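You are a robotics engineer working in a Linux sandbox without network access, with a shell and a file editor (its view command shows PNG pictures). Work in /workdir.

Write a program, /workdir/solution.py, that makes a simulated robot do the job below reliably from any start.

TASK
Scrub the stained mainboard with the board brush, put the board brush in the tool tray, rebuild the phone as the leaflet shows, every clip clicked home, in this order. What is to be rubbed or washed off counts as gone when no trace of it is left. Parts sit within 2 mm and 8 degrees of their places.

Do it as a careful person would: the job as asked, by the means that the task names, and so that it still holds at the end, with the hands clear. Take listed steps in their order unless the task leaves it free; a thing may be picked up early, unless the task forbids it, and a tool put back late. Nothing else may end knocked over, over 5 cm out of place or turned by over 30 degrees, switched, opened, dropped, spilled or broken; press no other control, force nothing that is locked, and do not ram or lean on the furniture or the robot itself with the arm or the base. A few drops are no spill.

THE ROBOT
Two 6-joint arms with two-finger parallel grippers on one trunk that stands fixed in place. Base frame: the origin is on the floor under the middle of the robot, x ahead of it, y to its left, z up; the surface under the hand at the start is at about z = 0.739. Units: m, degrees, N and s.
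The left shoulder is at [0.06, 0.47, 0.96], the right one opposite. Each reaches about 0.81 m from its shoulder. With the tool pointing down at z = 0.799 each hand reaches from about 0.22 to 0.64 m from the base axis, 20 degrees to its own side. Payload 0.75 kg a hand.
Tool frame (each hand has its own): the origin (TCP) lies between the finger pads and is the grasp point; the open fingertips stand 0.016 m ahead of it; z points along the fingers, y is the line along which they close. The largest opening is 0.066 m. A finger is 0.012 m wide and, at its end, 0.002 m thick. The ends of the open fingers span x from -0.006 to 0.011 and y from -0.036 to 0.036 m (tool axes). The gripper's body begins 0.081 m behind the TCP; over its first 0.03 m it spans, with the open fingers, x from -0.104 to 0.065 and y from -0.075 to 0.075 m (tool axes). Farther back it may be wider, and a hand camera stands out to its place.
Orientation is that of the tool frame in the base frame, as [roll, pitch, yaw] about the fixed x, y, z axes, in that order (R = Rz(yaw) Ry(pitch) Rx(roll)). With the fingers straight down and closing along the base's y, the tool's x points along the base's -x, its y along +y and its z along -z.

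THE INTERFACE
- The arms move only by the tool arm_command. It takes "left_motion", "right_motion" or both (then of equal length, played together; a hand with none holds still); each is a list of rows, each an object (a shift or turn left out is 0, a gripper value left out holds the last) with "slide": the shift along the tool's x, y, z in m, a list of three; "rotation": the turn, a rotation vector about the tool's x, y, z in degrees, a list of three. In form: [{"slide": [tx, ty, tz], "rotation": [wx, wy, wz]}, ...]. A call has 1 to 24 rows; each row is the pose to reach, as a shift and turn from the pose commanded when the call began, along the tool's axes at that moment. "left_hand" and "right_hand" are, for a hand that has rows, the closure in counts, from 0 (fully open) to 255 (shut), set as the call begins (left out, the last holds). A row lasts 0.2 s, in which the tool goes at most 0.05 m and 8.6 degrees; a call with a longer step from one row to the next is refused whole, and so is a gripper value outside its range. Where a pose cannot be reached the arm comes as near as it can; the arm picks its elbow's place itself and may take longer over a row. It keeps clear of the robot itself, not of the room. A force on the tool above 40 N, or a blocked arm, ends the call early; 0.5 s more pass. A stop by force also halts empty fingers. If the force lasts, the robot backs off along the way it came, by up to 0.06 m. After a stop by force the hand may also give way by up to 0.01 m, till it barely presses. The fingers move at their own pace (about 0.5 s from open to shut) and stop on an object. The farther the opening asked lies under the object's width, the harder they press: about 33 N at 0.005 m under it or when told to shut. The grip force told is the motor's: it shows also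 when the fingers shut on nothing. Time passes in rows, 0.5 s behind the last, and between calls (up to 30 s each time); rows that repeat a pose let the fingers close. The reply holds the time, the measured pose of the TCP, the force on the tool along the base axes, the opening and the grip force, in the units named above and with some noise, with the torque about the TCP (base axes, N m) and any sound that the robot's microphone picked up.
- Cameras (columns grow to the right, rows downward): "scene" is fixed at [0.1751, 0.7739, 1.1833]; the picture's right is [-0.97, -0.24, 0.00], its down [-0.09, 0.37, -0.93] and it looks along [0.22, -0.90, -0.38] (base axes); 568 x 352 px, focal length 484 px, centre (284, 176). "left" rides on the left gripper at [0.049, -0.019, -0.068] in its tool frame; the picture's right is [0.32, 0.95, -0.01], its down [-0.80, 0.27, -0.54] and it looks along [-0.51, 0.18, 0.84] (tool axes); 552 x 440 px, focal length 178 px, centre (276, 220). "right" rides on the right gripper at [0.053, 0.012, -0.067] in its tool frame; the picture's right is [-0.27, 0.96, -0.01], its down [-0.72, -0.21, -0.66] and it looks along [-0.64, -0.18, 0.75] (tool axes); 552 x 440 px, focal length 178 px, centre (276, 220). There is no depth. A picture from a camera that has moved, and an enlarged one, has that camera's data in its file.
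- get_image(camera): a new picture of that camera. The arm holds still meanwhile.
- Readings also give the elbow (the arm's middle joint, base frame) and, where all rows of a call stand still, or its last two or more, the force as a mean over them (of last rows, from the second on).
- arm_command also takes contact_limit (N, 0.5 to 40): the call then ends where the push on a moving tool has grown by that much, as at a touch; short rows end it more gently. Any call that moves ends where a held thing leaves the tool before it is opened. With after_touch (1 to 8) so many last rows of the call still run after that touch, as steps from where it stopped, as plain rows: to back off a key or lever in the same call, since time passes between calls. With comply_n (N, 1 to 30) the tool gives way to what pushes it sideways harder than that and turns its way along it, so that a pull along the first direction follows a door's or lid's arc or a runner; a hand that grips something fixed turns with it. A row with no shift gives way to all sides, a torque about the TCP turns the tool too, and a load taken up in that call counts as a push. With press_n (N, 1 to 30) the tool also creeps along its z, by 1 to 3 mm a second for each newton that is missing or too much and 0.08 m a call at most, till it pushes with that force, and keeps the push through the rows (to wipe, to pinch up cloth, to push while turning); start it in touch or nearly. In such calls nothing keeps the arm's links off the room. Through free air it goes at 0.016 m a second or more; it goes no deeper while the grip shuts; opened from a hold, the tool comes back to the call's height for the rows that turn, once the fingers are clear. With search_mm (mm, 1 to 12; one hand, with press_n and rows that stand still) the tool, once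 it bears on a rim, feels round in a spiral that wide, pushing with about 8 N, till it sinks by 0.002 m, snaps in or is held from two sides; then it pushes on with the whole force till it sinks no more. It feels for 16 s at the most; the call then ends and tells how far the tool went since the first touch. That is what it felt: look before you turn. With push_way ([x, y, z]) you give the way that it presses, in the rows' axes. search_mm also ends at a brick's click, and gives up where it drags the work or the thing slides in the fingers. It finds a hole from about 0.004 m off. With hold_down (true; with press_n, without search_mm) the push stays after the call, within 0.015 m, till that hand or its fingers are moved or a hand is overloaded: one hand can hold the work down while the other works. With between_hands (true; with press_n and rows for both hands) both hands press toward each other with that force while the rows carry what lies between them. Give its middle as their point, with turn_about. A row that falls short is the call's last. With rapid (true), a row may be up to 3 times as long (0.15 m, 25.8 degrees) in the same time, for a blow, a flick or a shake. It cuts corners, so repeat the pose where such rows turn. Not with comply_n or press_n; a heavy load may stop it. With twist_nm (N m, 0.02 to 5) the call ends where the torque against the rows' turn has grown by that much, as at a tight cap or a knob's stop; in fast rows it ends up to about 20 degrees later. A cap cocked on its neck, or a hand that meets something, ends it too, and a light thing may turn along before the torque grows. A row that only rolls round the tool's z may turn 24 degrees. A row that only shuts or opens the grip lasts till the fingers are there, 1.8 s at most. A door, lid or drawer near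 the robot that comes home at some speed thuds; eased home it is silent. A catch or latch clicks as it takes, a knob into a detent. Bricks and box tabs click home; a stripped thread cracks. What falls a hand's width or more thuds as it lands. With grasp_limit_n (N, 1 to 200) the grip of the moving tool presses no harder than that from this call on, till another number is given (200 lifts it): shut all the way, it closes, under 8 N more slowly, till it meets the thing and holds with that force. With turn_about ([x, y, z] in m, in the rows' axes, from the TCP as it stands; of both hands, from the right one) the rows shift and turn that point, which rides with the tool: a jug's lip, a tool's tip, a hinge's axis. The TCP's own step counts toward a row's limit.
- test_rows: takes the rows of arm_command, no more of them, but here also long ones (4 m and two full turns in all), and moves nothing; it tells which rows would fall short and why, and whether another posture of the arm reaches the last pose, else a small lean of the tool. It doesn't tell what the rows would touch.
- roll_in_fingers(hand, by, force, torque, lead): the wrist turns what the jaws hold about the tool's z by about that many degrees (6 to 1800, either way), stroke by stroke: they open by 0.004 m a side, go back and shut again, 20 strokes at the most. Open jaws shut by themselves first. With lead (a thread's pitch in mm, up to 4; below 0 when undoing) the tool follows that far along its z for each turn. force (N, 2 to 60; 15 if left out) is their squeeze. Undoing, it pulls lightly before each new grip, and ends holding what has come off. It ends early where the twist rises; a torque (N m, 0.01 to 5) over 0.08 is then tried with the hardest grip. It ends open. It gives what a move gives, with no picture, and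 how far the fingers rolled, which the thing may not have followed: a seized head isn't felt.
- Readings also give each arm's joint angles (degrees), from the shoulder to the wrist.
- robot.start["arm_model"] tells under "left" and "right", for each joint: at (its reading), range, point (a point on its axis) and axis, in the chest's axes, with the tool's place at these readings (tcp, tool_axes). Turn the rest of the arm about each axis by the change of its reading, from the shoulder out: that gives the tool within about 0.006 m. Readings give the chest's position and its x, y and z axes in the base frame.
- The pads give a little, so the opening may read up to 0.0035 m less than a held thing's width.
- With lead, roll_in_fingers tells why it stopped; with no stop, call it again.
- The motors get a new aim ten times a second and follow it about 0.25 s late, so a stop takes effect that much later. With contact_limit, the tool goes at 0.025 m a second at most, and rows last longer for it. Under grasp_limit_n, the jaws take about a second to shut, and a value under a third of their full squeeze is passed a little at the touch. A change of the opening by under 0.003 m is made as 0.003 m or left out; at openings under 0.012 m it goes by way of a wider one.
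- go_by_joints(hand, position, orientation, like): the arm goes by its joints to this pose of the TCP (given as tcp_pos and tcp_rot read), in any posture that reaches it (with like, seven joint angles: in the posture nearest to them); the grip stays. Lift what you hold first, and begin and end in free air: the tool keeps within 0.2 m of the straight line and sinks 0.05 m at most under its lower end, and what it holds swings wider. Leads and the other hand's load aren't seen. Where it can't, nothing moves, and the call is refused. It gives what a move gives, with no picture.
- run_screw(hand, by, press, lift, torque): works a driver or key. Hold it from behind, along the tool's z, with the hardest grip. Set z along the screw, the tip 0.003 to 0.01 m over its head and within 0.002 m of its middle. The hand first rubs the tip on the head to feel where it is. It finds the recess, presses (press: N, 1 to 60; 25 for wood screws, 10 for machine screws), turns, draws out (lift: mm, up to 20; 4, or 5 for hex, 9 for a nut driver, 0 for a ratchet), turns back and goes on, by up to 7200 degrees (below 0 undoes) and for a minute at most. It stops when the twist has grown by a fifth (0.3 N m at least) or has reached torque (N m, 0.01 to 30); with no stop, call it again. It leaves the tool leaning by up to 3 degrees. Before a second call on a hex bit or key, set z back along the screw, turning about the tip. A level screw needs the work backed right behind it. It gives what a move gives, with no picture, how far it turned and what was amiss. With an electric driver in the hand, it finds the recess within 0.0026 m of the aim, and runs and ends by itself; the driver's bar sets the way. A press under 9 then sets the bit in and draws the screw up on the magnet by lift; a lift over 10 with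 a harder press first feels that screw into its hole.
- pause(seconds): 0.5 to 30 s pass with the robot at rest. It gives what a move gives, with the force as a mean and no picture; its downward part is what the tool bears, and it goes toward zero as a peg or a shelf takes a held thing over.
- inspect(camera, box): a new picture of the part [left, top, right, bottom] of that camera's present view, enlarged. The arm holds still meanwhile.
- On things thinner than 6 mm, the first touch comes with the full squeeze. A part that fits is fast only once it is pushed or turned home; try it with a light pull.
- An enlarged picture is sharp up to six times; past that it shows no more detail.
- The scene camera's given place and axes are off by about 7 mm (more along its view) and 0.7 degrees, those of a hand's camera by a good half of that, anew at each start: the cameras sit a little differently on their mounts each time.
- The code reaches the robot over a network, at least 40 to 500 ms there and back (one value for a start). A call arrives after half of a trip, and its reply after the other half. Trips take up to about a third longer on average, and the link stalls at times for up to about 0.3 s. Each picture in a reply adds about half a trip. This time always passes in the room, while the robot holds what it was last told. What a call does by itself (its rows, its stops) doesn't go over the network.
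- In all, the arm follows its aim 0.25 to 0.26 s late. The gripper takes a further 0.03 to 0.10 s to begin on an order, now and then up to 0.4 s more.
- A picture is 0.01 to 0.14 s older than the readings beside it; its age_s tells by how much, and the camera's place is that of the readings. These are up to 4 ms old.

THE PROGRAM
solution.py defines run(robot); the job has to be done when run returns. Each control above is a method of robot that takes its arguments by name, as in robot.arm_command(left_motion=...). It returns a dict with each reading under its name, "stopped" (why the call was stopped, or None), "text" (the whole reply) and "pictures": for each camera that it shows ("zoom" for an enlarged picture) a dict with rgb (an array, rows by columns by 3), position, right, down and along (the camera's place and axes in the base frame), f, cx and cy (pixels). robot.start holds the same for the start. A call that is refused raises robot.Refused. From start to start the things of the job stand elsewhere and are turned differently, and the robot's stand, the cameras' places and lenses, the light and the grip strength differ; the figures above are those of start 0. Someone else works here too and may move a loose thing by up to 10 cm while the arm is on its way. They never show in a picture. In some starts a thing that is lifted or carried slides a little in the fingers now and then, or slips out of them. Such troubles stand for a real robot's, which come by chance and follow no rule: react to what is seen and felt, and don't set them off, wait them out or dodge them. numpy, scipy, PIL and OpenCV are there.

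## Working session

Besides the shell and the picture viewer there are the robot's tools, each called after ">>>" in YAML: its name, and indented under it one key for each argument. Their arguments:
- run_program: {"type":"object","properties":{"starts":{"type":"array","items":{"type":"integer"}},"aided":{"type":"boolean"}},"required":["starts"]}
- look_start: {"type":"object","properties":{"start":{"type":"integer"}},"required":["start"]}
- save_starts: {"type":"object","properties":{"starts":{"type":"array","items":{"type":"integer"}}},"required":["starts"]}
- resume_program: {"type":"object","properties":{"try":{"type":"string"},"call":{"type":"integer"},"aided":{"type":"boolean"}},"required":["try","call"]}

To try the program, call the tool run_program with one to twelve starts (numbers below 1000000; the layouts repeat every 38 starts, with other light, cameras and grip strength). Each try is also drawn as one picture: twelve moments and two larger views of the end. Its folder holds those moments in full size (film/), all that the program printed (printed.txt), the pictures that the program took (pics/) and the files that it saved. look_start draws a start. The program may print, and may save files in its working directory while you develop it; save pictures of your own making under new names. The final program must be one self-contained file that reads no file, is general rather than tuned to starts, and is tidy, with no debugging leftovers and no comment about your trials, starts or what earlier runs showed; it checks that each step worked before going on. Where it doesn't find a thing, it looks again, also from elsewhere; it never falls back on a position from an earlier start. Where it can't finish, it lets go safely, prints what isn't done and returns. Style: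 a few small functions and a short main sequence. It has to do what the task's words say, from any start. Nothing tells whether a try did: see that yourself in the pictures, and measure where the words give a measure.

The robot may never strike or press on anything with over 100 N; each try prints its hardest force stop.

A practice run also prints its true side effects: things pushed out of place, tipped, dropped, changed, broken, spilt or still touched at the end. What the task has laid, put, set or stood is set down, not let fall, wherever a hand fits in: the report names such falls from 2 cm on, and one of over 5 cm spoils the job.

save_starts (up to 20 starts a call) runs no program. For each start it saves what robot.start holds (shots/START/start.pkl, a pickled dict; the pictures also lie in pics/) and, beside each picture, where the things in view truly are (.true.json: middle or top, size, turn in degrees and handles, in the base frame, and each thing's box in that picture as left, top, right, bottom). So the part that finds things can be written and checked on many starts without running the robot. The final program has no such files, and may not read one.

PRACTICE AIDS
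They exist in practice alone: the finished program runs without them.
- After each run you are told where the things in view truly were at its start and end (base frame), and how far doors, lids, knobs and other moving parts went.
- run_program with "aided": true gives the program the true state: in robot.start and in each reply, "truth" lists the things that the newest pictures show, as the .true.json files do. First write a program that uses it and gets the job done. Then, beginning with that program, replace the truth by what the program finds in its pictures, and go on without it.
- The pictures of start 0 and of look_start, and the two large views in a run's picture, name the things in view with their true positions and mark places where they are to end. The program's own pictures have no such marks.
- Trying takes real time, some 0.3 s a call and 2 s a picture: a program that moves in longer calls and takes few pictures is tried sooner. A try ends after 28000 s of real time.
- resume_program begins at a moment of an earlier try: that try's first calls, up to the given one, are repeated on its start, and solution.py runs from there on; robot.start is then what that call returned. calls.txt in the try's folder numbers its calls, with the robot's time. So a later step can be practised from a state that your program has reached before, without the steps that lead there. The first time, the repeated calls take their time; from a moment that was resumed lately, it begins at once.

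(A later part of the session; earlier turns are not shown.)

```bash
cd /workdir; cat src/f_plan.py src/g_hand.py
```

```text
# ---------------------------------------------------------------- planning

CARRY = 46      # how high over the table the fingertips travel
BODY = np.c_[polygon(65, 25, 0, 50, -104, 25, -104, -25, 0, -50, 65, -25), np.full(6, -81)]    # the gripper's corners
CAMERA = np.array([51, 0, -68])
SHANKS = np.concatenate([Fingers(20).blades(length) for length in (25, 50)])[:, [4, 7]].reshape(-1, 3)


def hand_angles(T):
    """The yaw, the lean and the bank of a tool pose."""
    return heading(T[:, 1]) - 90, heading(-T[2, [2, 0]]), np.degrees(np.arcsin(T[2, 1]))


def spread(poses, points):
    """The points at each of many poses."""
    return points @ np.swapaxes(poses[..., :3, :3], -1, -2) + poses[..., None, :3, 3]


def off_trunk(T):
    """How far the gripper's body stays from the robot's own at these tool poses."""
    return (spread(T, BODY) @ [1, 0, 0.3]).min(-1) - 434


def strain(arm, T):
    """How awkward tool poses are for an arm; infinite where it cannot take them."""
    q = inverse(arm.side, T) - arm.offsets(np.array([0, 62, 45, 0, 45, 0]))
    _, lift, elbow, twist, bend, roll = np.moveaxis(abs(q), -1, 0)
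    lean = np.degrees(np.arccos(np.clip(-T[..., 2, 2], -1, 1)))
    terms = [lean / 40, (55 - elbow) / 15, (lift - 64) / 4, twist / 70, (28 - bend) / 15, roll / 300, 1 - off_trunk(T) / 35]
    possible = (lift < 70) & (elbow > 20) & (twist < 100) & (bend > 15) & (bend < 118) & (roll < 160) & (terms[-1] < 1)
    return np.where(possible, np.square(np.maximum(terms, 0)).sum(0), np.inf)


def effort(bench, T):
    """The strain of tool poses for each arm; infinite too where the hand would meet the jig or the trays."""
    cost = np.array([strain(arm, T) for arm in bench.arms])
    some = np.isfinite(cost).any(0)
    x, y, z = np.moveaxis(spread(inv(bench.phone.pose) @ T[some], np.r_[BODY, SHANKS]), -1, 0)
    blocked = ((abs(x) < 102) & (abs(y) < 60) & (z < 7)).any(1) | (z[:, :len(BODY)] < 16 - JIG).any(1)
    cost[:, some] += np.where(blocked, np.inf, 0)
    return cost


def aloft(arm, T, height=CARRY):
    return raised(T, max(0, arm.belief.table + height - apply(T, TIP)[2]))


def in_reach(arm, T, elbow=45):
    """The pose, shifted as far as it takes to keep the hand over the bench and the elbow bent."""
    T = pose([max(0, 25 - off_trunk(T)), max(0, arm.fence - T[1, 3]), 0]) @ T
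    inward = pose(-2 * unit((T[:3, 3] - SHOULDER[arm.side]) * [T[0, 3] > 330, 1, 0]))
    while arm.joints_for(T)[2] < elbow:
        T = inward @ T
    return T


def route(arm, A, B):
    """Tool poses from A to B along which the wrist stays within its limits and a held thing stays level."""
    (yaw_a, *tilts_a), (yaw_b, *tilts_b) = hand_angles(A), hand_angles(B)
    q_a, q_b = arm.joints_for(A), arm.joints_for(B)
    turn = wrap(yaw_b - yaw_a)
    for turn in (turn, turn - np.copysign(360, turn)):
        a, b = np.r_[apply(A, TIP), yaw_a, tilts_a], np.r_[apply(B, TIP), yaw_a + turn, tilts_b]
        stops = np.linspace(a, b, int(max(norm((b - a)[:3]) / 29, norm((b - a)[3:]) / 6.3)) + 2)
        path = [in_reach(arm, hand_pose(s[:3], *s[3:]), min(40, q_a[2], q_b[2])) for s in stops[1:-1]] + [B]
        q = np.array([q_a] + [arm.joints_for(T) for T in path])
        if abs(np.diff(q, axis=0)).max() < 45 and abs(q[1:, [3, 5]]).max() < 172 and q[:, 4].max() < 124:
            return path
    return None


def pinch(lean, depth):
    """The tool pose with the blades centred on the origin and their lowest corner so far under it."""
    T = hand_pose(0 * Z, 0, lean)
    T = raised(T, -depth - lowest(T))
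    blade = apply(T, np.r_[BLADE_END[1:3], BLADE_END[1:3] + 30 * BLADE_TAPER[1:3]])
    corner = blade[:2, 2].argmin()
    sides = [np.interp(0, blade[i, 2] + [0, 1e-3, 2e-3], blade[i, 0]) for i in ([corner, 0, 2], [corner, 1, 3])]
    return pose(-np.mean(sides) * X) @ T


def on_posts(item, table):
    return tilt(item.pose) < 10 and (POST + TRAY) / 2 < item.pose[2, 3] - table < JIG


def ground(item, table):
    """The height of what is under the fingers beside an item."""
    return item.foot - (POST - TRAY) * on_posts(item, table)


def lies_true(item):
    """Whether an item is so large and flat that its tilt can be trusted, and the hand has to follow it."""
    return isinstance(item, Part) and not item.small


def grasps(bench, item):
    """All ways to pinch an item where it lies: tool poses, widths, and what speaks against each, anywhere and here."""
    options, floor, raised_up = [], ground(item, bench.belief.table), on_posts(item, bench.belief.table)
    for grip in HANDLE_GRIPS[1:3] if item.roll else item.grips:
        centre, closing = apply(item.pose, [grip.x, grip.y, item.waist]), (item.pose @ spin(grip.yaw * Z))[:3, 1]
        slope = closing[2] * (lies_true(item) and abs(closing[2]) < 0.55)
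        jaws = pose(centre, (heading(closing) - 90) * Z) @ spin(np.degrees(np.arcsin(slope)) * X)
        fingers = Fingers(grip.width + 6).outline()[::7]
        for lean in range(-40, 51, 5):
            T = pinch(lean, min(item.depth, grip.depth, centre[2] - abs(slope) * grip.width / 2 - floor))
            for flip, shift in product((0, 180), (0,) if item.thin else (0, -3.5, 3.5)):
                G = jaws @ spin(flip * Z) @ pose(shift * X) @ T
                on_item = inv(item.pose) @ G
                crowded = 1e3 * (grip.against >= 3) if raised_up else 25 * item.clutter(apply(on_item, fingers))
                missed = sum(np.exp(-(norm(as_vector(inv(on_item) @ M)[3:]) / 25) ** 2) for M in item.misses)
                edge_on = item.thin * (max(0, 28 - abs(apply(on_item, CAMERA)[2])) / 6) ** 2
                options.append((G, grip.width, grip.against + abs(shift) / 4,
                                15 * closing[2] ** 2 + crowded + 2 * missed + edge_on))
    starts, widths, against, here = (np.array(column) for column in zip(*options))
    over = hindrance(bench.phone, starts, widths)
    starts[:, 2, 3] += np.minimum(over, item.shape.face / 3)
    return starts, widths, against, here + over ** 2


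def hindrance(phone, T, widths):
    """How far fingers round things of these widths have to stay over the tool poses T, to clear what is in the phone."""
    tips = spread(inv(phone.pose) @ T, np.array([np.concatenate(Fingers(width + 3).blades(4)) for width in widths]))
    near, over = (abs(tips[..., :2]) < [80, 40]).all(-1).any(-1), np.zeros(T.shape[:-2])
    over[near] = np.maximum(0, -phone.shape.clearance(tips[near], 2.5))
    return over


def easiest(bench, cost, starts, ends, widths):
    """Of the ways to carry, indexed by arm, end and grasp, the cheapest that a wrist can follow."""
    for a, end, g in zip(*np.unravel_index(np.argsort(cost, None)[:150], cost.shape)):
        arm = bench.arms[a]
        if np.isfinite(cost[a, end, g]) and route(arm, aloft(arm, starts[g]), aloft(arm, ends[end, g])):
            return Carry(arm, starts[g], widths[g], ends[end, g], end, cost[a, end, g])
    return Carry(None, None, 0, None, 0, np.inf)


Carry = namedtuple("Carry", "arm start width end goal cost")


def plan_carry(bench, item, goals, stops=()):
    """The first leg of the easiest way to one of the goals, if need be by way of stops on the table."""
    starts, widths, against, here = grasps(bench, item)
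    ends = np.array([*goals, *stops])[:, None] @ inv(item.pose if lies_true(item) else level(item.pose)) @ starts
    cost, is_stop = effort(bench, ends), np.arange(len(ends)) >= len(goals)
    cost[:, ~is_stop] += (hindrance(bench.phone, ends[~is_stop], widths) / 3) ** 2
    rest = np.array([4 * (tilt(goal) > 3) for goal in goals] + [np.inf] * len(stops), float)
    for _ in range(2):
        onward = (cost + rest[:, None]).min(1, keepdims=True) + against
        rest[is_stop] = 1.5 + 1.5 * item.thin + 2 * item.stops_made + (cost + onward).min((0, 2))[is_stop]
    rest += norm(ends[:, 0, :3, 1] - starts[0, :3, 1], axis=1) * item.shape.radius / 150
    return easiest(bench, (effort(bench, starts) + against + here)[:, None] + cost + rest[:, None], starts, ends, widths)


def plan_turn(bench, item, stops):
    """The carry to one of the stops that turns an item farthest toward upright."""
    starts, widths, against, here = grasps(bench, item)
    options = [(stop[:3, 3] + height * Z, heading(stop[:3, 3] - shoulder), lean) for stop in stops[::len(stops) // 6 + 1]
               for shoulder in SHOULDER.values() for lean in range(-45, 61, 5) for height in (8, 14, 20)]
    ends = np.array([hand_pose(*option) for option in options])
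    up = unit(item.pose[:3, 2] @ starts[:, :3, :3] * [1, 0, 1])
    askew = np.degrees(np.arccos(np.clip(ends[:, 2, :3] @ up.T, -1, 1)))
    release = effort(bench, ends) + [(tip[2] - bench.belief.table) / 15 for tip, _, _ in options]
    cost = (effort(bench, starts) + against + here)[:, None] + release[..., None] + askew / 12 + 5 * (askew > 91)
    return easiest(bench, cost, starts, np.broadcast_to(ends[:, None], (*askew.shape, 4, 4)), widths)


def plan_leg(bench, item, goals):
    """The next carry on an item's way to one of the goals, and whether it is the last."""
    if item.roll and item.grips is HEAD_GRIP:
        return plan_carry(bench, item, raised(bench.stops(item), 4) @ spin(-55 * np.sign(item.roll) * X)), False
    if tilt(item.pose) > (12 if item.shape.radius < SHORT else 50):
        return plan_turn(bench, item, bench.stops(item)), False
    if tilt(item.pose) > 12:
        return plan_carry(bench, item, bench.stops(item)), False
    carry = plan_carry(bench, item, goals)
    if carry.cost > 3 + 2 * item.stops_made:
        carry = plan_carry(bench, item, goals, bench.stops(item))
    item.stops_made += carry.goal >= len(goals)
    return carry, carry.goal < len(goals)


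def plan_touch(bench, part):
    """The arm, the tool pose and the opening that best bring a corner of each fingertip onto a part in the phone."""
    T = bench.phone.pose @ part.nearest_seat(inv(bench.phone.pose) @ part.pose)
    point = np.r_[apply(part.pose, part.button)[:2], apply(T, part.button)[2]]
    yaws, leans = np.transpose(list(product(range(0, 360, 15), (-20, -12, 12, 16, 20, 25, 30, 35, 40, 45, 50))))
    poses = np.array([hand_pose(point, heading(part.pose[:, 0]) + yaw, lean) @ pose([-TIP_WIDTH / 2 * np.sign(lean), 0, 0.2])
                      for yaw, lean in zip(yaws, leans)])
    openings = [(part.span / (abs(spin(yaw * Z)[:2, 1]) + 1e-6)).min() for yaw in yaws]
    room = np.array([bench.phone.shape.clearance(apply(inv(bench.phone.pose) @ G, Fingers(opening).outline()[::3]), 1.5)
                     for G, opening in zip(poses, openings)])
    twisting = (yaws % 90 > 0) * np.ptp(part.span)
    cost = (effort(bench, poses) + 3 * np.minimum(room - 0.3, 0) ** 2 + twisting
            + [np.minimum(strain(arm, raised(poses, -30)), 20) + 0.5 * (arm is not bench.arm) for arm in bench.arms])
    if not np.isfinite(cost.min()):
        raise Trouble(f"no fingertip gets to the {part.name}")
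    a, k = np.unravel_index(cost.argmin(), cost.shape)
    return bench.arms[a], poses[k], openings[k]


# ---------------------------------------------------------------- handling

JIG_PLAY = [.5, .5, 0, 0, 0, .4]    # how far a touch may shift and turn the frame in the jig


def travel(arm, T, **options):
    """Bring the tool to a pose over the things on the table."""
    start, end = aloft(arm, arm.tool), aloft(arm, T)
    path = route(arm, start, end)
    if path:
        arm.go(start, *path, pace=16 if arm.load else 30, **options)
    elif arm.load:
        raise Trouble(f"the wrist cannot turn the {arm.load.name} that far")
    else:
        arm.go(in_reach(arm, aloft(arm, start, 130)))
        arm.swing(in_reach(arm, aloft(arm, end, 130)))
        arm.go(end, **options)
    if T[2, 3] < end[2, 3] - 1:
        arm.go(T, pace=10)


def overlook(arm, point, distance, turn=0, least_lean=0):
    """A tool pose that points at the point from this high over it, leaning as little as the arm's reach allows."""
    yaw = heading(point - SHOULDER[arm.side])
    options = np.array([hand_pose(point, yaw, lean) @ spin(turn * Z) @ pose([-8, 0, -distance / np.cos(np.radians(lean))])
                        for lean in range(least_lean, 55, 5)])
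    return in_reach(arm, options[np.argmin(strain(arm, options) + np.arange(len(options)) / 4)], 30)


def viewpoint(arm, T, point, side):
    """A tool pose turned like T, from which the camera sees the point past the fingers, so many degrees to one side."""
    T = aloft(arm, T)
    eye, ray = (T @ arm.mount)[:3, 3], T[:3, :3] @ np.tan(np.radians([-12, side, 45]))
    return in_reach(arm, pose(point - eye - ray * (point - eye)[2] / ray[2]) @ T, 30)


def look(arm, thing, **options):
    arm.snap(thing.middle, 2 * thing.shape.radius + 16 + 2 * options.get("within", 0))
    return arm.see(thing, **options)


def follow(arm, thing):
    """Look at a thing again, trusting this view most for where it lies across."""
    arm.belief.loosen(thing.slot, [.4, .4, .1, 0, 0, .2])
    if not look(arm, thing, least=0.25):
        raise Trouble(f"the {thing.name} is not where it was")


def examine(arm, thing, T, hiding=(), spare=0):
    """Measure where a thing is from two sides, with the hand turned as in T. So many of the views may fail."""
    for side, within in ((-20, 12), (20, 5)):
        travel(arm, viewpoint(arm, T, apply(T, TIP), side), opening=None if arm.load else 66)
        if thing.shape.radius > 60:
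            arm.snap(apply(T, TIP), 100)
        spare -= not look(arm, thing, within=within, hiding=hiding)
        if spare < 0:
            raise Trouble(f"the {thing.name} is not where it was")


def tied(T, thing):
    """A function that gives the pose T, shifted and turned about the vertical as the thing has been since."""
    then = thing.pose
    return lambda: pose(thing.pose[:3, 3], heading((thing.pose @ inv(then))[:, 0]) * Z) @ pose(-then[:3, 3]) @ T


def feel_ground(arm, item):
    """Set the open fingers down on either side of an item, and so learn how high it lies."""
    floor = ground(item, arm.belief.table)
    arm.rise(floor + 0.5 - arm.lowest, pace=4)
    arm.push(5, arm.tool)
    DEBUG.say("FEEL", item.name, "%.2f" % (arm.lowest - floor), "lean %.0f" % hand_angles(arm.tool)[1], arm.side, arm.force)
    if (-3 if floor < arm.belief.table + JIG else -1.2) < arm.lowest - floor < 3:
        arm.belief.feel(arm, item, arm.lowest - floor)
    arm.push(0.5, arm.tool)


def feel_middle(arm, part, T):
    """Touch the middle of a broad part with the hand turned as in T, and so learn how high it lies."""
    button = apply(part.pose, part.button)
    T = pose(button - apply(T, TIP)) @ T
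    higher = touch(arm, raised(T, button[2] - lowest(T)), 20)
    DEBUG.say("FEEL", part.name, "%.2f" % higher, "lean %.0f" % hand_angles(arm.tool)[1], arm.side, arm.force)
    arm.belief.feel(arm, part, higher)
    arm.rise(12, pace=5)


def reach_round(item, carry):
    """Bring the open fingers round an item. Gives the pose in the tool's axes that it will have once they shut."""
    arm, table, grasp, pads = carry.arm, carry.arm.belief.table, tied(carry.start, item), fingertips(carry.width)
    examine(arm, item, grasp())
    item.misses.append(inv(item.pose) @ grasp())
    raised_up, in_phone, is_part = on_posts(item, table), item.foot > table + JIG + 1.5, isinstance(item, Part)
    flat = abs(wrap(tilt(item.pose), 180)) < max(3, 150 / max(15, item.shape.radius))
    if raised_up and is_part and item.broad:
        feel_middle(arm, item, grasp())
    opening = carry.width + 8 + 5 * raised_up - 3 * in_phone
    above = 3 + apply(item.pose, item.shape.hull)[:, 2].max() - lowest(grasp())
    travel(arm, raised(grasp(), above + 2), opening=opening)
    follow(arm, item)
    arm.steer(raised(grasp(), above), pads, 1, 2, 15, turn=0.6 if item.thin else 2.5)
    item.loose, item.laid = True, False
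    if is_part and flat and (item.thin or not in_phone) and not (raised_up and item.shape.radius > 40):
        feel_ground(arm, item)
    goal = lowest(grasp(), opening)
    if item.thin and not flat:
        arm.rise(goal - 1.5 - arm.lowest, pace=3)
    elif goal > ground(item, table) + 0.6 or abs(arm.lowest - goal) > 1.5:
        arm.rise(goal - arm.lowest, pace=4)
        follow(arm, item)
        arm.steer(grasp(), pads * [0.3, 0.5, 1], 0.7 if item.small else 1.3, 0.4 - 0.18 * item.thin + item.roughness[2], 20)
    else:
        follow(arm, item)
    DEBUG.say("before", as_vector(inv(grasp()) @ arm.tool), "low %.2f" % (arm.lowest - item.foot), arm.force)
    return nudge(as_vector(inv(arm.tool) @ grasp()) * [1, 0, 1, 0, 1, 0]) @ inv(grasp()) @ item.pose


def pick(item, carry):
    """Pinch an item as planned, and lift it. Tells whether the fingers have it squarely."""
    arm, held = carry.arm, reach_round(item, carry)
    height = arm.tip[2]
    arm.grip(0, 6, force=3 * (arm.lowest < ground(item, arm.belief.table) + 0.5), grasp_limit_n=15)
    DEBUG.say("SHUT %s %.1f of %.1f" % (item.name, arm.opening, carry.width))
    squarely = abs(arm.opening + 0.7 - carry.width) < (1.5 if item.small or item.foot > arm.belief.table + JIG else 3.5)
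    if arm.opening < 0.5 * min(carry.width, 12) or not squarely and item.foot > arm.belief.table + POST - 4:
        raise Trouble(f"the fingers missed the {item.name}")
    arm.belief.put(item, held, item.roughness + [.5, .5, .2, 1, 1, 1.5], arm)
    arm.load = item
    look(arm, item)
    arm.rise(20)
    DEBUG.say("rose %.1f" % (arm.tip[2] - height))
    if arm.tip[2] < height + 14.5:
        arm.rise(height - arm.tip[2], pace=4)
        let_go(arm, item.place, np.full(6, 3))
        raise Trouble(f"the {item.name} does not come away freely")
    item.misses, item.sightings, item.traces = [], [], []
    return squarely


def check_load(arm):
    """Measure how the load sits in the fingers, where it may have slid."""
    item, before, slide = arm.load, arm.load.pose, np.array([3, 3, 3, 12, 12, 4])
    arm.snap(item.middle, 2 * item.shape.radius + 22)
    (T, _, S), view = arm.belief.expect(arm, item), arm.sight()[0]
    still = fit(view, item.shape, T, S + np.diag(0.04 * slide) ** 2)[0]
    slid = max(fit(view, item.shape, T, S + np.diag(slide) ** 2, hint)[0] for hint in arm.hints(item, 9))
    DEBUG.say("  load %.2f %.2f" % (still, slid))
    for share in (1,) if slid > max(0.4, still + 0.12) else (0.04, 0.2, 1):
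        arm.belief.loosen(item.slot, share * slide)
        if arm.see(item, 0.18, within=9 * (share == 1)):
            break
    else:
        raise Trouble(f"the {item.name} is not to be seen in the fingers")
    if tilt(inv(before) @ item.pose) > 22:
        raise Trouble(f"the {item.name} has swung round in the fingers")


def let_go(arm, T, doubt):
    """Open the fingers a little, expect their load at T, and draw them away: sideways first, if one is under it."""
    item, arm.load = arm.load, None
    arm.belief.put(item, T, doubt)
    arm.grip(arm.opening + 4.5 + 5 * item.roughness[1])
    if abs(hand_angles(arm.tool)[2]) > 30:
        arm.go(pose(-25 * unit(arm.tool[:3, 2] * [1, 1, 0]) + 3 * Z) @ arm.tool, pace=4)
    arm.rise(15)


def set_down(arm, T, floor):
    """Bring the load to the tool pose T, or as near as keeps it and the fingers just off the floor, and let it go."""
    item = arm.load
    lowest = apply(T, np.r_[apply(item.pose, item.shape.hull), BLADE_END])[:, 2].min()
    T = raised(T, max(0, floor + 0.5 - lowest))
    travel(arm, raised(T, 8))
    arm.steer(raised(T, 6), [TIP], 3, 2, 5)
    arm.rise(apply(T, TIP)[2] - arm.tip[2], pace=3)
    let_go(arm, raised(item.place, floor - item.foot), [2, 2, 1, 3, 3, 3])


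def rub(arm, spot, width=25):
    """Stroke the held brush to and fro along the x of the pose spot, working across this width."""
    held = inv(arm.load.pose @ BRISTLES)
    T = spot @ pose(-width / 2 * Y) @ held
    travel(arm, raised(T, 10), opening=0, grasp_limit_n=200)
    arm.steer(raised(T, 6), [TIP], 1.5, 2, 6)
    arm.rise(-9, pace=3)
    arm.push(3, arm.tool)
    spot = raised(spot, arm.tip[2] - apply(T, TIP)[2])
    floor = arm.tip[2] - 3
    strokes = [spot @ pose([13 * (-1) ** k, y, 0]) @ held
               for k, y in enumerate(np.arange(-width / 2 - 2, width / 2 + 4, 0.5).clip(-width / 2, width / 2 + 1))]
    for k in range(0, len(strokes), 7):
        arm.go(*strokes[k:k + 7], pace=7, force=3)
        DEBUG.say("  rub", apply(inv(spot) @ arm.load.place, BRISTLES[:3, 3]), arm.force, arm.opening)
        if arm.tip[2] < floor or arm.opening < 5:
            raise Trouble(f"the {arm.load.name} gives way in the fingers")
    arm.rise(12, pace=4)
    check_load(arm)


def lay_in(arm, phone, seat):
    """Hold the load just over its seat in the phone and let it go."""
    part, corners = arm.load, arm.load.shape.corners()
    gap, play = 1.5, 0.7 if part.thin and part.clip else 0.5

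    def over(gap):
        T = seat @ inv(part.pose)
        points = np.vstack([apply(T, Fingers(arm.opening + wider).outline()) for wider in (0, 2.5, 4.5)]
                           + [apply(seat, part.shape.hull)])
        return phone.pose @ raised(T, gap + max(1.8, -phone.shape.clearance(points, 1)))

    def check():
        arm.snap((phone.pose @ seat)[:3, 3], 120)
        check_load(arm)
        arm.belief.loosen(phone.slot, [.2, .2, 0, 0, 0, .15])
        arm.see(phone, hiding=[part])

    arm.belief.loosen(phone.slot, JIG_PLAY)
    examine(arm, phone, over(20), [part], spare=1)
    part.laid = True
    travel(arm, over(6))
    check()
    for _ in range(3):
        if not arm.steer(over(gap), apply(part.pose, corners), 0.6 * play, 0.9, 25):
            gap += 0.6
        check()
        DEBUG.say("hover", as_vector(inv(phone.pose @ seat) @ part.place), arm.force)
        if abs(apply(part.place, corners) - apply(phone.pose @ seat, corners))[:, :2].max() < play:
            break
    let_go(arm, phone.pose @ raised(seat, 1.4), [.7, .7, 1.5, 3, 3, 2])


def misfit(arm, phone, part):
    """Look at a part in the phone from three sides. Gives the motion from its seat to where it lies, if it is seen."""
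    shape, seat, sights = part.shape, part.nearest_seat(inv(phone.pose) @ part.pose), []
    arm.belief.loosen(phone.slot, JIG_PLAY)
    for turn in np.array([100, 0, -100]) * np.copysign(1, arm.q[5] * MIRROR[arm.side][5]):
        T = overlook(arm, part.middle, 30 + shape.radius / 2, turn)
        travel(arm, viewpoint(arm, T, part.middle, 20), opening=66)
        arm.snap(part.middle, 2 * shape.radius + 24)
        seen = look(arm, phone, within=4, hiding=[part])
        sights.append((arm.sight()[0], inv(phone.seen) if seen else inv(phone.pose) @ arm.eye))
    view, eye = sights[0]
    survey = Survey.near(view, inv(eye) @ raised(seat, shape.face + 1), shape, 5)
    starts = seat, inv(phone.pose) @ part.pose, eye @ survey.find(shape, range(-24, 25, 3))[0][1]
    doubt = 1.2, 1.2, .6, 40 / shape.radius, 40 / shape.radius, 3
    quality, T = max((triangulate(shape, sights, start, 0.5, doubt) for start in starts), key=first)
    DEBUG.misfit(arm, part, seat, sights, quality, T, off_colour(shape, sights, T))
    if quality < 0.33:
        return None
    arm.belief.put(part, phone.pose @ T, np.ones(6))
    return as_vector(inv(seat) @ T) * [1, 1, 1, 1, 1, part.fold < 24]


def touch(arm, T, opening):
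    """Set the fingertips down lightly at the pose T. Gives how far over it they come to rest."""
    travel(arm, raised(T, 6), opening=opening)
    for allowed in (1, 1.1, 1.2, 1.4, 1.7, np.inf):
        arm.steer(raised(T, 5), fingertips(opening, 0), 0.6, 1, 15)
        arm.rise(apply(T, TIP)[2] - arm.tip[2] - 0.5, pace=3)
        if norm((arm.tip - apply(T, TIP))[:2]) < allowed + opening / 10:
            break
        arm.rise(5)
    arm.push(2.5, arm.tool)
    return arm.lowest - lowest(T)


def press(arm, limit):
    """Bear down harder and harder, up to a force or a step past a click, or till the fingertips slide off."""
    T, clicks, out = arm.tool, arm.clicks, []
    for force in range(7, limit + 10, 5):
        clicked = arm.clicks > clicks
        arm.push(force, T)
        out.append("%d:%.1f/%d%s" % (force, (arm.tip - apply(T, TIP))[2], arm.force[2], "C" * (arm.clicks - clicks)))
        if clicked or arm.force[2] > limit or norm(arm.tip - apply(T, TIP)) > 3.5:
            break
    DEBUG.say("press", np.round(hand_angles(T)), (arm.tip - apply(T, TIP)) @ spin(hand_angles(T)[0] * Z)[:3, :3], *out)
    arm.push(0, T)
```

```bash
cd /workdir; cat src/h_bench.py
```

```text
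# --------------------------------------------------------------- the bench

ROUGHLY = 21     # how far off a scan may place a thing
Finding = namedtuple("Finding", "score pose roll sights")


class Scan:
    """A sharp picture of a square of the table from high above, kept to be searched."""

    def __init__(self, arm, aim, height=290, turn=0):
        aim, self.half = np.r_[aim[:2], arm.belief.table + POST], 0.43 * (height + 85)
        travel(arm, overlook(arm, aim, height, turn), opening=66)
        self.plane = pose(aim - self.half / 5 * unit(arm.tool[:3, 0] * [1, 1, 0]))
        arm.snap()
        for corner in box(self.half, self.half):
            arm.snap(apply(self.plane, [*corner, 0]), 1.3 * self.half)
        self.view, eye = arm.sight()[0].flattened(inv(arm.eye) @ self.plane, self.half + 35, 0.7)
        self.eye = arm.eye @ eye
        self.spots = self.survey(1.6).spots(8)
        DEBUG.scan(self, arm)

    def survey(self, cell):
        survey = Survey(self.view, inv(self.eye) @ self.plane, self.half + 30 * cell, cell)
        survey.background = TRAY_WHITE
        return survey

    def find(self, thing):
        """Where a thing may lie, as (likeness, pose)."""
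        shape, lies = thing.shape, thing.lies(1.6)
        if shape.radius < 12:
            found = [max((Survey(self.view, spot, 16, 0.7, shade).find(shape, yaws, 1, attitude)[0]
                          for attitude, yaws in lies[:2] for shade in (1, 0.6)[:1 + thing.loose]), key=first)
                     for spot in self.spots]
        else:
            found = self.survey(np.clip(shape.radius / 30, 1.2, 2)).find(shape, lies[0][1], 2)
        return [(likeness, self.eye @ T) for likeness, T in found]


class Watch:
    """A sight of the table all along the way of a carry, to tell by later where a thing has got to."""

    def __init__(self, item, carry):
        self.item, self.arm, self.origin = item, carry.arm, item.middle
        self.ends = np.array([item.middle, apply(carry.end, TIP)])
        self.ends[:, 2] = carry.arm.belief.table + POST
        self.before = self.look()

    def look(self):
        arm, middle, way = self.arm, self.ends.mean(0), self.ends[1] - self.ends[0]
        travel(arm, overlook(arm, middle, 260, wrap(heading(middle - SHOULDER[arm.side]) + 90 - heading(way), 180)), opening=66)
        arm.snap()
        for point in np.linspace(*self.ends, 1 + round(norm(way) / 150)):
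            arm.snap(point, 280)
        return arm.sight()

    def changes(self):
        """Points at which something has come or gone, the thing's old place last."""
        radius, after = self.item.shape.radius, self.look()
        DEBUG.watch(self, after)
        points = changes(self.before, after, pose(self.ends.mean(0)), np.ptp(self.ends, axis=0).max() / 2 + 160, radius)
        return sorted(points[:4], key=lambda point: norm((point - self.origin)[:2]) < 3 + radius / 2)


def within_reach(point):
    return min(norm((point - shoulder)[:2]) for shoulder in SHOULDER.values()) < 770


def candidates(scans, thing, passed):
    """Points where the scans suggest a thing, the likeliest first, but none near the points passed."""
    points = []
    for likeness, T in sorted((found for scan in scans for found in scan.find(thing)), key=first, reverse=True):
        if within_reach(T[:3, 3]) and all(norm((T[:3, 3] - point)[:2]) > 12 for point in points + passed):
            points.append(apply(T, thing.shape.face * Z))
    return points


class Bench:
    """The two arms and what they know of the things before them."""

    def __init__(self, robot):
        self.belief = Belief(739)
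        self.arms, self.arm = [Arm(robot, self.belief, side) for side in ("left", "right")], None
        self.phone, self.parts = Thing("phone frame", Shape(JIG_TOP + FRAME)), phone_parts()
        self.brush = Item("board brush", 1, HEAD_GRIP, 11, 5)
        self.brush.roughness = np.array([1.5, 0.7, 1.5, 8, 1, 0.7])
        self.brush.sides = {roll: Shape(prisms) for roll, prisms in BRUSH_SIDES.items()}
        self.fitted, self.scans, self.emptied, self.room, self.watch = list(FRAME), [], [], None, None

    @property
    def clicks(self):
        return sum(arm.clicks for arm in self.arms)

    def use(self, arm):
        """Make this the working arm, and take the other one out of its way."""
        if arm is not self.arm:
            if self.arm:
                self.arm.go(aloft(self.arm, self.arm.tool), in_reach(self.arm, aloft(self.arm, self.arm.tool, 130), 60))
            self.arm = None
            for each in sorted(self.arms, key=lambda a: a is arm):
                each.swing(hand_pose([330, (0.6 if each is arm else 0.85) * SHOULDER[each.side][1], 930], 0))
            self.arm = arm
        return arm

    def arm_for(self, point):
        spans = [norm((point - SHOULDER[arm.side])[:2]) for arm in self.arms]
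        return self.use(self.arm if self.arm and spans[self.arms.index(self.arm)] < 640 else self.arms[np.argmin(spans)])

    def find_phone(self, arm):
        for aim in ((440, -50), (420, -250), (420, 150)):
            for likeness, T in Scan(arm, aim).find(self.phone):
                DEBUG.say("phone?", likeness, as_vector(T))
                self.belief.put(self.phone, raised(T, self.belief.table + JIG - T[2, 3]), [30, 30, 0, .02, .02, 5])
                travel(arm, overlook(arm, T[:3, 3], 160))
                if look(arm, self.phone, least=0.55, within=40, yaws=np.add.outer([0, 180], [-6, -3, 0, 3, 6]).ravel()):
                    return
        raise Trouble("the phone frame is not to be seen")

    def view_fingers(self, arm):
        """Learn where the camera sits from its view of the fingers."""
        good = 0
        for x, share in ((330, 0.32), (380, 0.6), (350, 0.1)):
            travel(arm, overlook(arm, np.r_[x, share * SHOULDER[arm.side][1], self.belief.table], 90))
            for opening in (33.13, 66, 8.02):
                arm.grip(opening)
                arm.fingers.shape = Fingers(opening - 0.1)
                for side in (-1, 1) if opening > 30 else (0,):
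                    arm.snap(apply(arm.tool, TIP + [0, side * opening / 2, -5]), 45)
                good += arm.see(arm.fingers, 0.65) > 0
            if good > 1:
                return
        raise Trouble(f"the {arm.side} camera does not make out the fingers")

    def calibrate(self, arm):
        """Learn the errors of an arm's joints from views of the phone."""
        self.view_fingers(arm)
        good = 0
        for distance, turn, lean in 2 * [(120, 0, 10), (85, 70, 0), (65, -60, 15), (55, 0, 35), (60, 0, -10)]:
            travel(arm, overlook(arm, self.phone.pose[:3, 3], distance if good else 120, turn, lean), opening=66)
            for x in (-45, 45):
                arm.snap(apply(self.phone.pose, x * X), 120)
            good += arm.see(self.phone, 0.55, within=40) > 0
            if good == 5:
                return
        raise Trouble(f"the {arm.side} camera does not make out the phone frame")

    def survey(self, turn=0):
        """Scans of the whole bench."""
        scans = []
        for arm in sorted(self.arms, key=lambda a: a is not self.arm):
            inner, outer = self.phone.pose[1, 3] + ([130, 380] if arm.side == "left" else [-110, -290])
            for aim in ((290, inner), (460, inner), (630, inner), (610, outer), (440, outer), (270, outer)):
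                scans.append(Scan(self.use(arm), aim, turn=turn))
        return scans

    def get_bearings(self):
        for arm in self.arms:
            self.belief.loosen(arm.slot, self.belief.ARM_DOUBT)
        self.find_phone(self.use(self.arms[1]))
        for arm in self.arms[::-1]:
            self.calibrate(self.use(arm))
            arm.fence = self.phone.pose[1, 3] - 420
            DEBUG.say("cal", self.belief.state[arm.slot], self.belief.table, as_vector(self.phone.pose))
        self.scans = self.survey()
        self.stops(self.brush)

    # finding things

    def surface(self, points):
        """How high over the table the jig, or what is in the phone, comes up under these points."""
        points, shape = apply(inv(self.phone.pose), points), self.phone.shape
        return (JIG + shape.tops[shape.label(points)].clip(0)) * (abs(points[..., :2]) < [97, 55]).all(-1)

    def unlikely(self, hull, doubt):
        """What speaks against a thing at these points: that it would stick in what is under it, or float over that."""
        surface = self.surface(hull)
        gap = np.percentile(hull[:, 2] - self.belief.table - surface, 10)
        return 0.06 * max(0, -gap - doubt, gap - doubt - (2 if surface.all() else JIG))

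    def landing(self, eye, point):
        """Where a small thing that an eye sees in line with a point lies: on the jig, or else down by the trays."""
        high, low = (eye + (point - eye) * (self.belief.table + height - eye[2]) / (point - eye)[2]
                     for height in (JIG + 7, TRAY + 2))
        return high if self.surface(high) else low

    def leads(self, item):
        """Where to look for an item: lists of points, the score that it takes there, and how far off they may be."""
        if item.pose is None:
            yield candidates(self.scans, item, self.emptied)[:5], 1.1, ROUGHLY
        else:
            last = np.r_[item.middle[:2], max(item.middle[2], self.belief.table + self.surface(item.middle) + 2)]
            yield [last], 1.1, 20
            if self.watch and self.watch.item is item:
                self.use(self.watch.arm)
                item.traces += [self.landing(self.arm.eye[:3, 3], point) for point in self.watch.changes()]
                self.watch = None
            yield item.traces, 0.8, 5 + item.shape.radius / 3
            for turn in (0, 70):
                yield candidates([Scan(self.arm_for(last), last, 240, turn)], item, [])[:3], 1.1, ROUGHLY
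            yield [last], 0.85, 20
        item.loose = True
        for turn in (25, -25):
            yield candidates(self.survey(turn), item, [])[:7], 1.05, ROUGHLY

    def sights(self, item, point, height, turn=0):
        """Two sights of a point, from either side."""
        arm, sights = self.arm_for(point), []
        for side in (-17, 17):
            travel(arm, viewpoint(arm, overlook(arm, point, height, turn), point, side), opening=66)
            arm.snap(point, 2 * item.shape.radius + 65)
            sights.append(arm.sight())
        return sights

    def make_out(self, item, sights, point, within):
        """The best fit of an item near a point, on whichever side it may lie."""
        doubt, findings = norm(sights[0][1][:3, 3] - point) / 45, []
        for roll in item.sides if item.loose else [0]:
            item.shape = item.sides[roll]
            findings.append(Finding(*recognise(item, sights, point, within, lambda hull: self.unlikely(hull, doubt)), roll, sights))
        return max(findings, key=first)

    def inspect(self, item, point, within):
        """Look closely for an item near a point: first from high up if that is a rough one, and all round if in doubt."""
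        height = 45 + item.shape.radius
        if within == ROUGHLY:
            found = self.make_out(item, self.sights(item, point, 280), point, within)
            DEBUG.inspected(self, item, point, 280, found)
            if found.score < 0.8:
                return found._replace(score=0)
            point = apply(found.pose, item.shape.face * Z)
        found = self.make_out(item, self.sights(item, point, height), point, within)
        DEBUG.inspected(self, item, point, height, found)
        if item.shape.radius < SHORT and 0.6 < found.score < 1.3 + 0.15 * (tilt(found.pose) > 20):
            found = self.make_out(item, found.sights + self.sights(item, point, height, 100), point, within)
            DEBUG.inspected(self, item, point, height, found)
            doubtful = item.small and within > 12 and found.score > 0.85
            rivals = [part for part in self.parts if doubtful and part.small and part is not item]
            if any(self.make_out(rival, found.sights, found.pose[:3, 3], 3).score > found.score for rival in rivals):
                DEBUG.say("RIVAL")
                return found._replace(score=0)
        letdowns = sum(norm(found.pose[:2, 3] - place) < 5 for place in item.sightings)
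        return found._replace(score=found.score - 0.1 * min(letdowns, 2))

    def locate(self, item):
        """Find an item and measure how it lies."""
        for points, least, within in self.leads(item):
            best = Finding(0, None, 0, [])
            for point in points:
                if best.score < least + 0.2 and within_reach(point):
                    best = max(best, self.inspect(item, point, within), key=first)
            if best.score > least:
                T, item.roll, item.shape = best.pose, best.roll, item.sides[best.roll]
                slope = min(np.ptp(apply(T, item.shape.corners())[:, 2]) - 1, T[2, 3] - self.belief.table)
                flat = tilt(T) < 20 and slope < item.shape.radius / 20
                self.belief.put(item, level(T) if flat else T, [1.5, 1.5, 1.5, *[0.2 if flat else 3] * 2, 2])
                item.clutter = Clutter(item, best.sights)
                self.emptied.append(item.middle)
                return
        raise Lost(f"the {item.name} is nowhere to be seen")

    def find_tool_tray(self):
        """The pose of the floor of the long green tray, and its length and width."""
        for shift in ((-170, -170), (-170, -270), (-170, -50), (-70, -170), (-170, 150), (0, -300)):
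            aim = np.maximum(self.phone.pose[:3, 3] + [*shift, 0], [280, -np.inf, 0])
            scan = Scan(self.arm_for(aim), aim, 330, heading(aim - SHOULDER[self.arm.side]))
            red, green, blue = cv2.split(np.log(scan.survey(1).image))
            for least in (0.04, 0.09, 0.14, 0.2):
                mask = cv2.morphologyEx(np.uint8(green > np.maximum(red, blue) + least), cv2.MORPH_OPEN, np.ones((3, 3)))
                for contour in cv2.findContours(mask, cv2.RETR_EXTERNAL, cv2.CHAIN_APPROX_SIMPLE)[0]:
                    centre, size, yaw = cv2.minAreaRect(contour)
                    if 195 < max(size) < 280 and 50 < min(size) < 85 and cv2.contourArea(contour) > 0.9 * np.prod(size):
                        centre = apply(scan.plane, [*np.subtract(centre, len(mask) / 2), TRAY - POST])
                        DEBUG.say("tray", centre, np.round(size), round(yaw), least)
                        return pose(centre, (yaw + 90 * (size[1] > size[0])) * Z), np.array([max(size), min(size)])
        raise Lost("the tool tray is nowhere to be seen")

    def stops(self, item):
        """Level poses of an item on bare table, which is told by the colour around the jig."""
        if not self.arm.load:
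            aim = self.phone.pose[:3, 3] * [0.75, 0.4, 0]
            scan = Scan(self.arm, aim, 330, heading(aim - SHOULDER[self.arm.side]))
            survey = scan.survey(3)
            hue = np.log(cv2.GaussianBlur(survey.image, (0, 0), 0.7)) @ [[1, 0, 0], [-1, 1, 0.25], [0, -1, 0]]
            self.grid = np.diag([1 / 3, 1 / 3, 1, 1]) @ pose(np.full(3, 1.5 * len(hue))) @ inv(scan.plane)
            rim = self.cells(apply(self.phone.pose, np.c_[disc(2) * [135, 95], np.zeros(32)]), hue)
            bare = norm(hue - np.median(hue[rim][survey.shown[rim]], 0), axis=2) < 0.13
            bare = np.uint8(bare & survey.shown & ((features(survey.image)[..., 2:] ** 2).sum(2) < 0.3))
            if item.pose is not None and apply(item.pose, item.shape.corners())[:, 2].max() < self.belief.table + 3:
                own = apply(item.pose, item.shape.corners() + 11 * np.sign(item.shape.corners()))
                cv2.fillPoly(bare, [np.int32(apply(self.grid, own)[:, :2])], 1)
            self.room = 3 * np.subtract(*(cv2.distanceTransform(mask, cv2.DIST_L2, 3) for mask in (bare, 1 - bare)))
            DEBUG.room(survey.image, self.room)
        random, corners = np.random.default_rng(len(self.emptied)), item.shape.corners()
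        spots = random.uniform([230, -260, self.belief.table], [self.phone.pose[0, 3] + 30, 260, self.belief.table], (4000, 3))
        spots = spots[np.argsort(-self.room[self.cells(spots, self.room)].clip(0, 30), kind="stable")[:400]]
        places = np.array([pose(spot, yaw * Z) for spot in spots for yaw in np.arange(random.uniform(0, 15), 360 / item.fold, 15)])
        outline = np.concatenate([np.linspace(corners, np.roll(corners, k, 0), 10) for k in (1, 2)]).reshape(-1, 3)
        room = self.room[self.cells(spread(places, outline), self.room)].min(1)
        return random.permutation(places[room >= min(14, np.sort(room)[-60 - 60 * item.stops_made:][0])])[:240]

    def cells(self, points, image):
        cells = apply(self.grid, points).astype(int).clip(0, len(image) - 1)
        return cells[..., 1], cells[..., 0]
```

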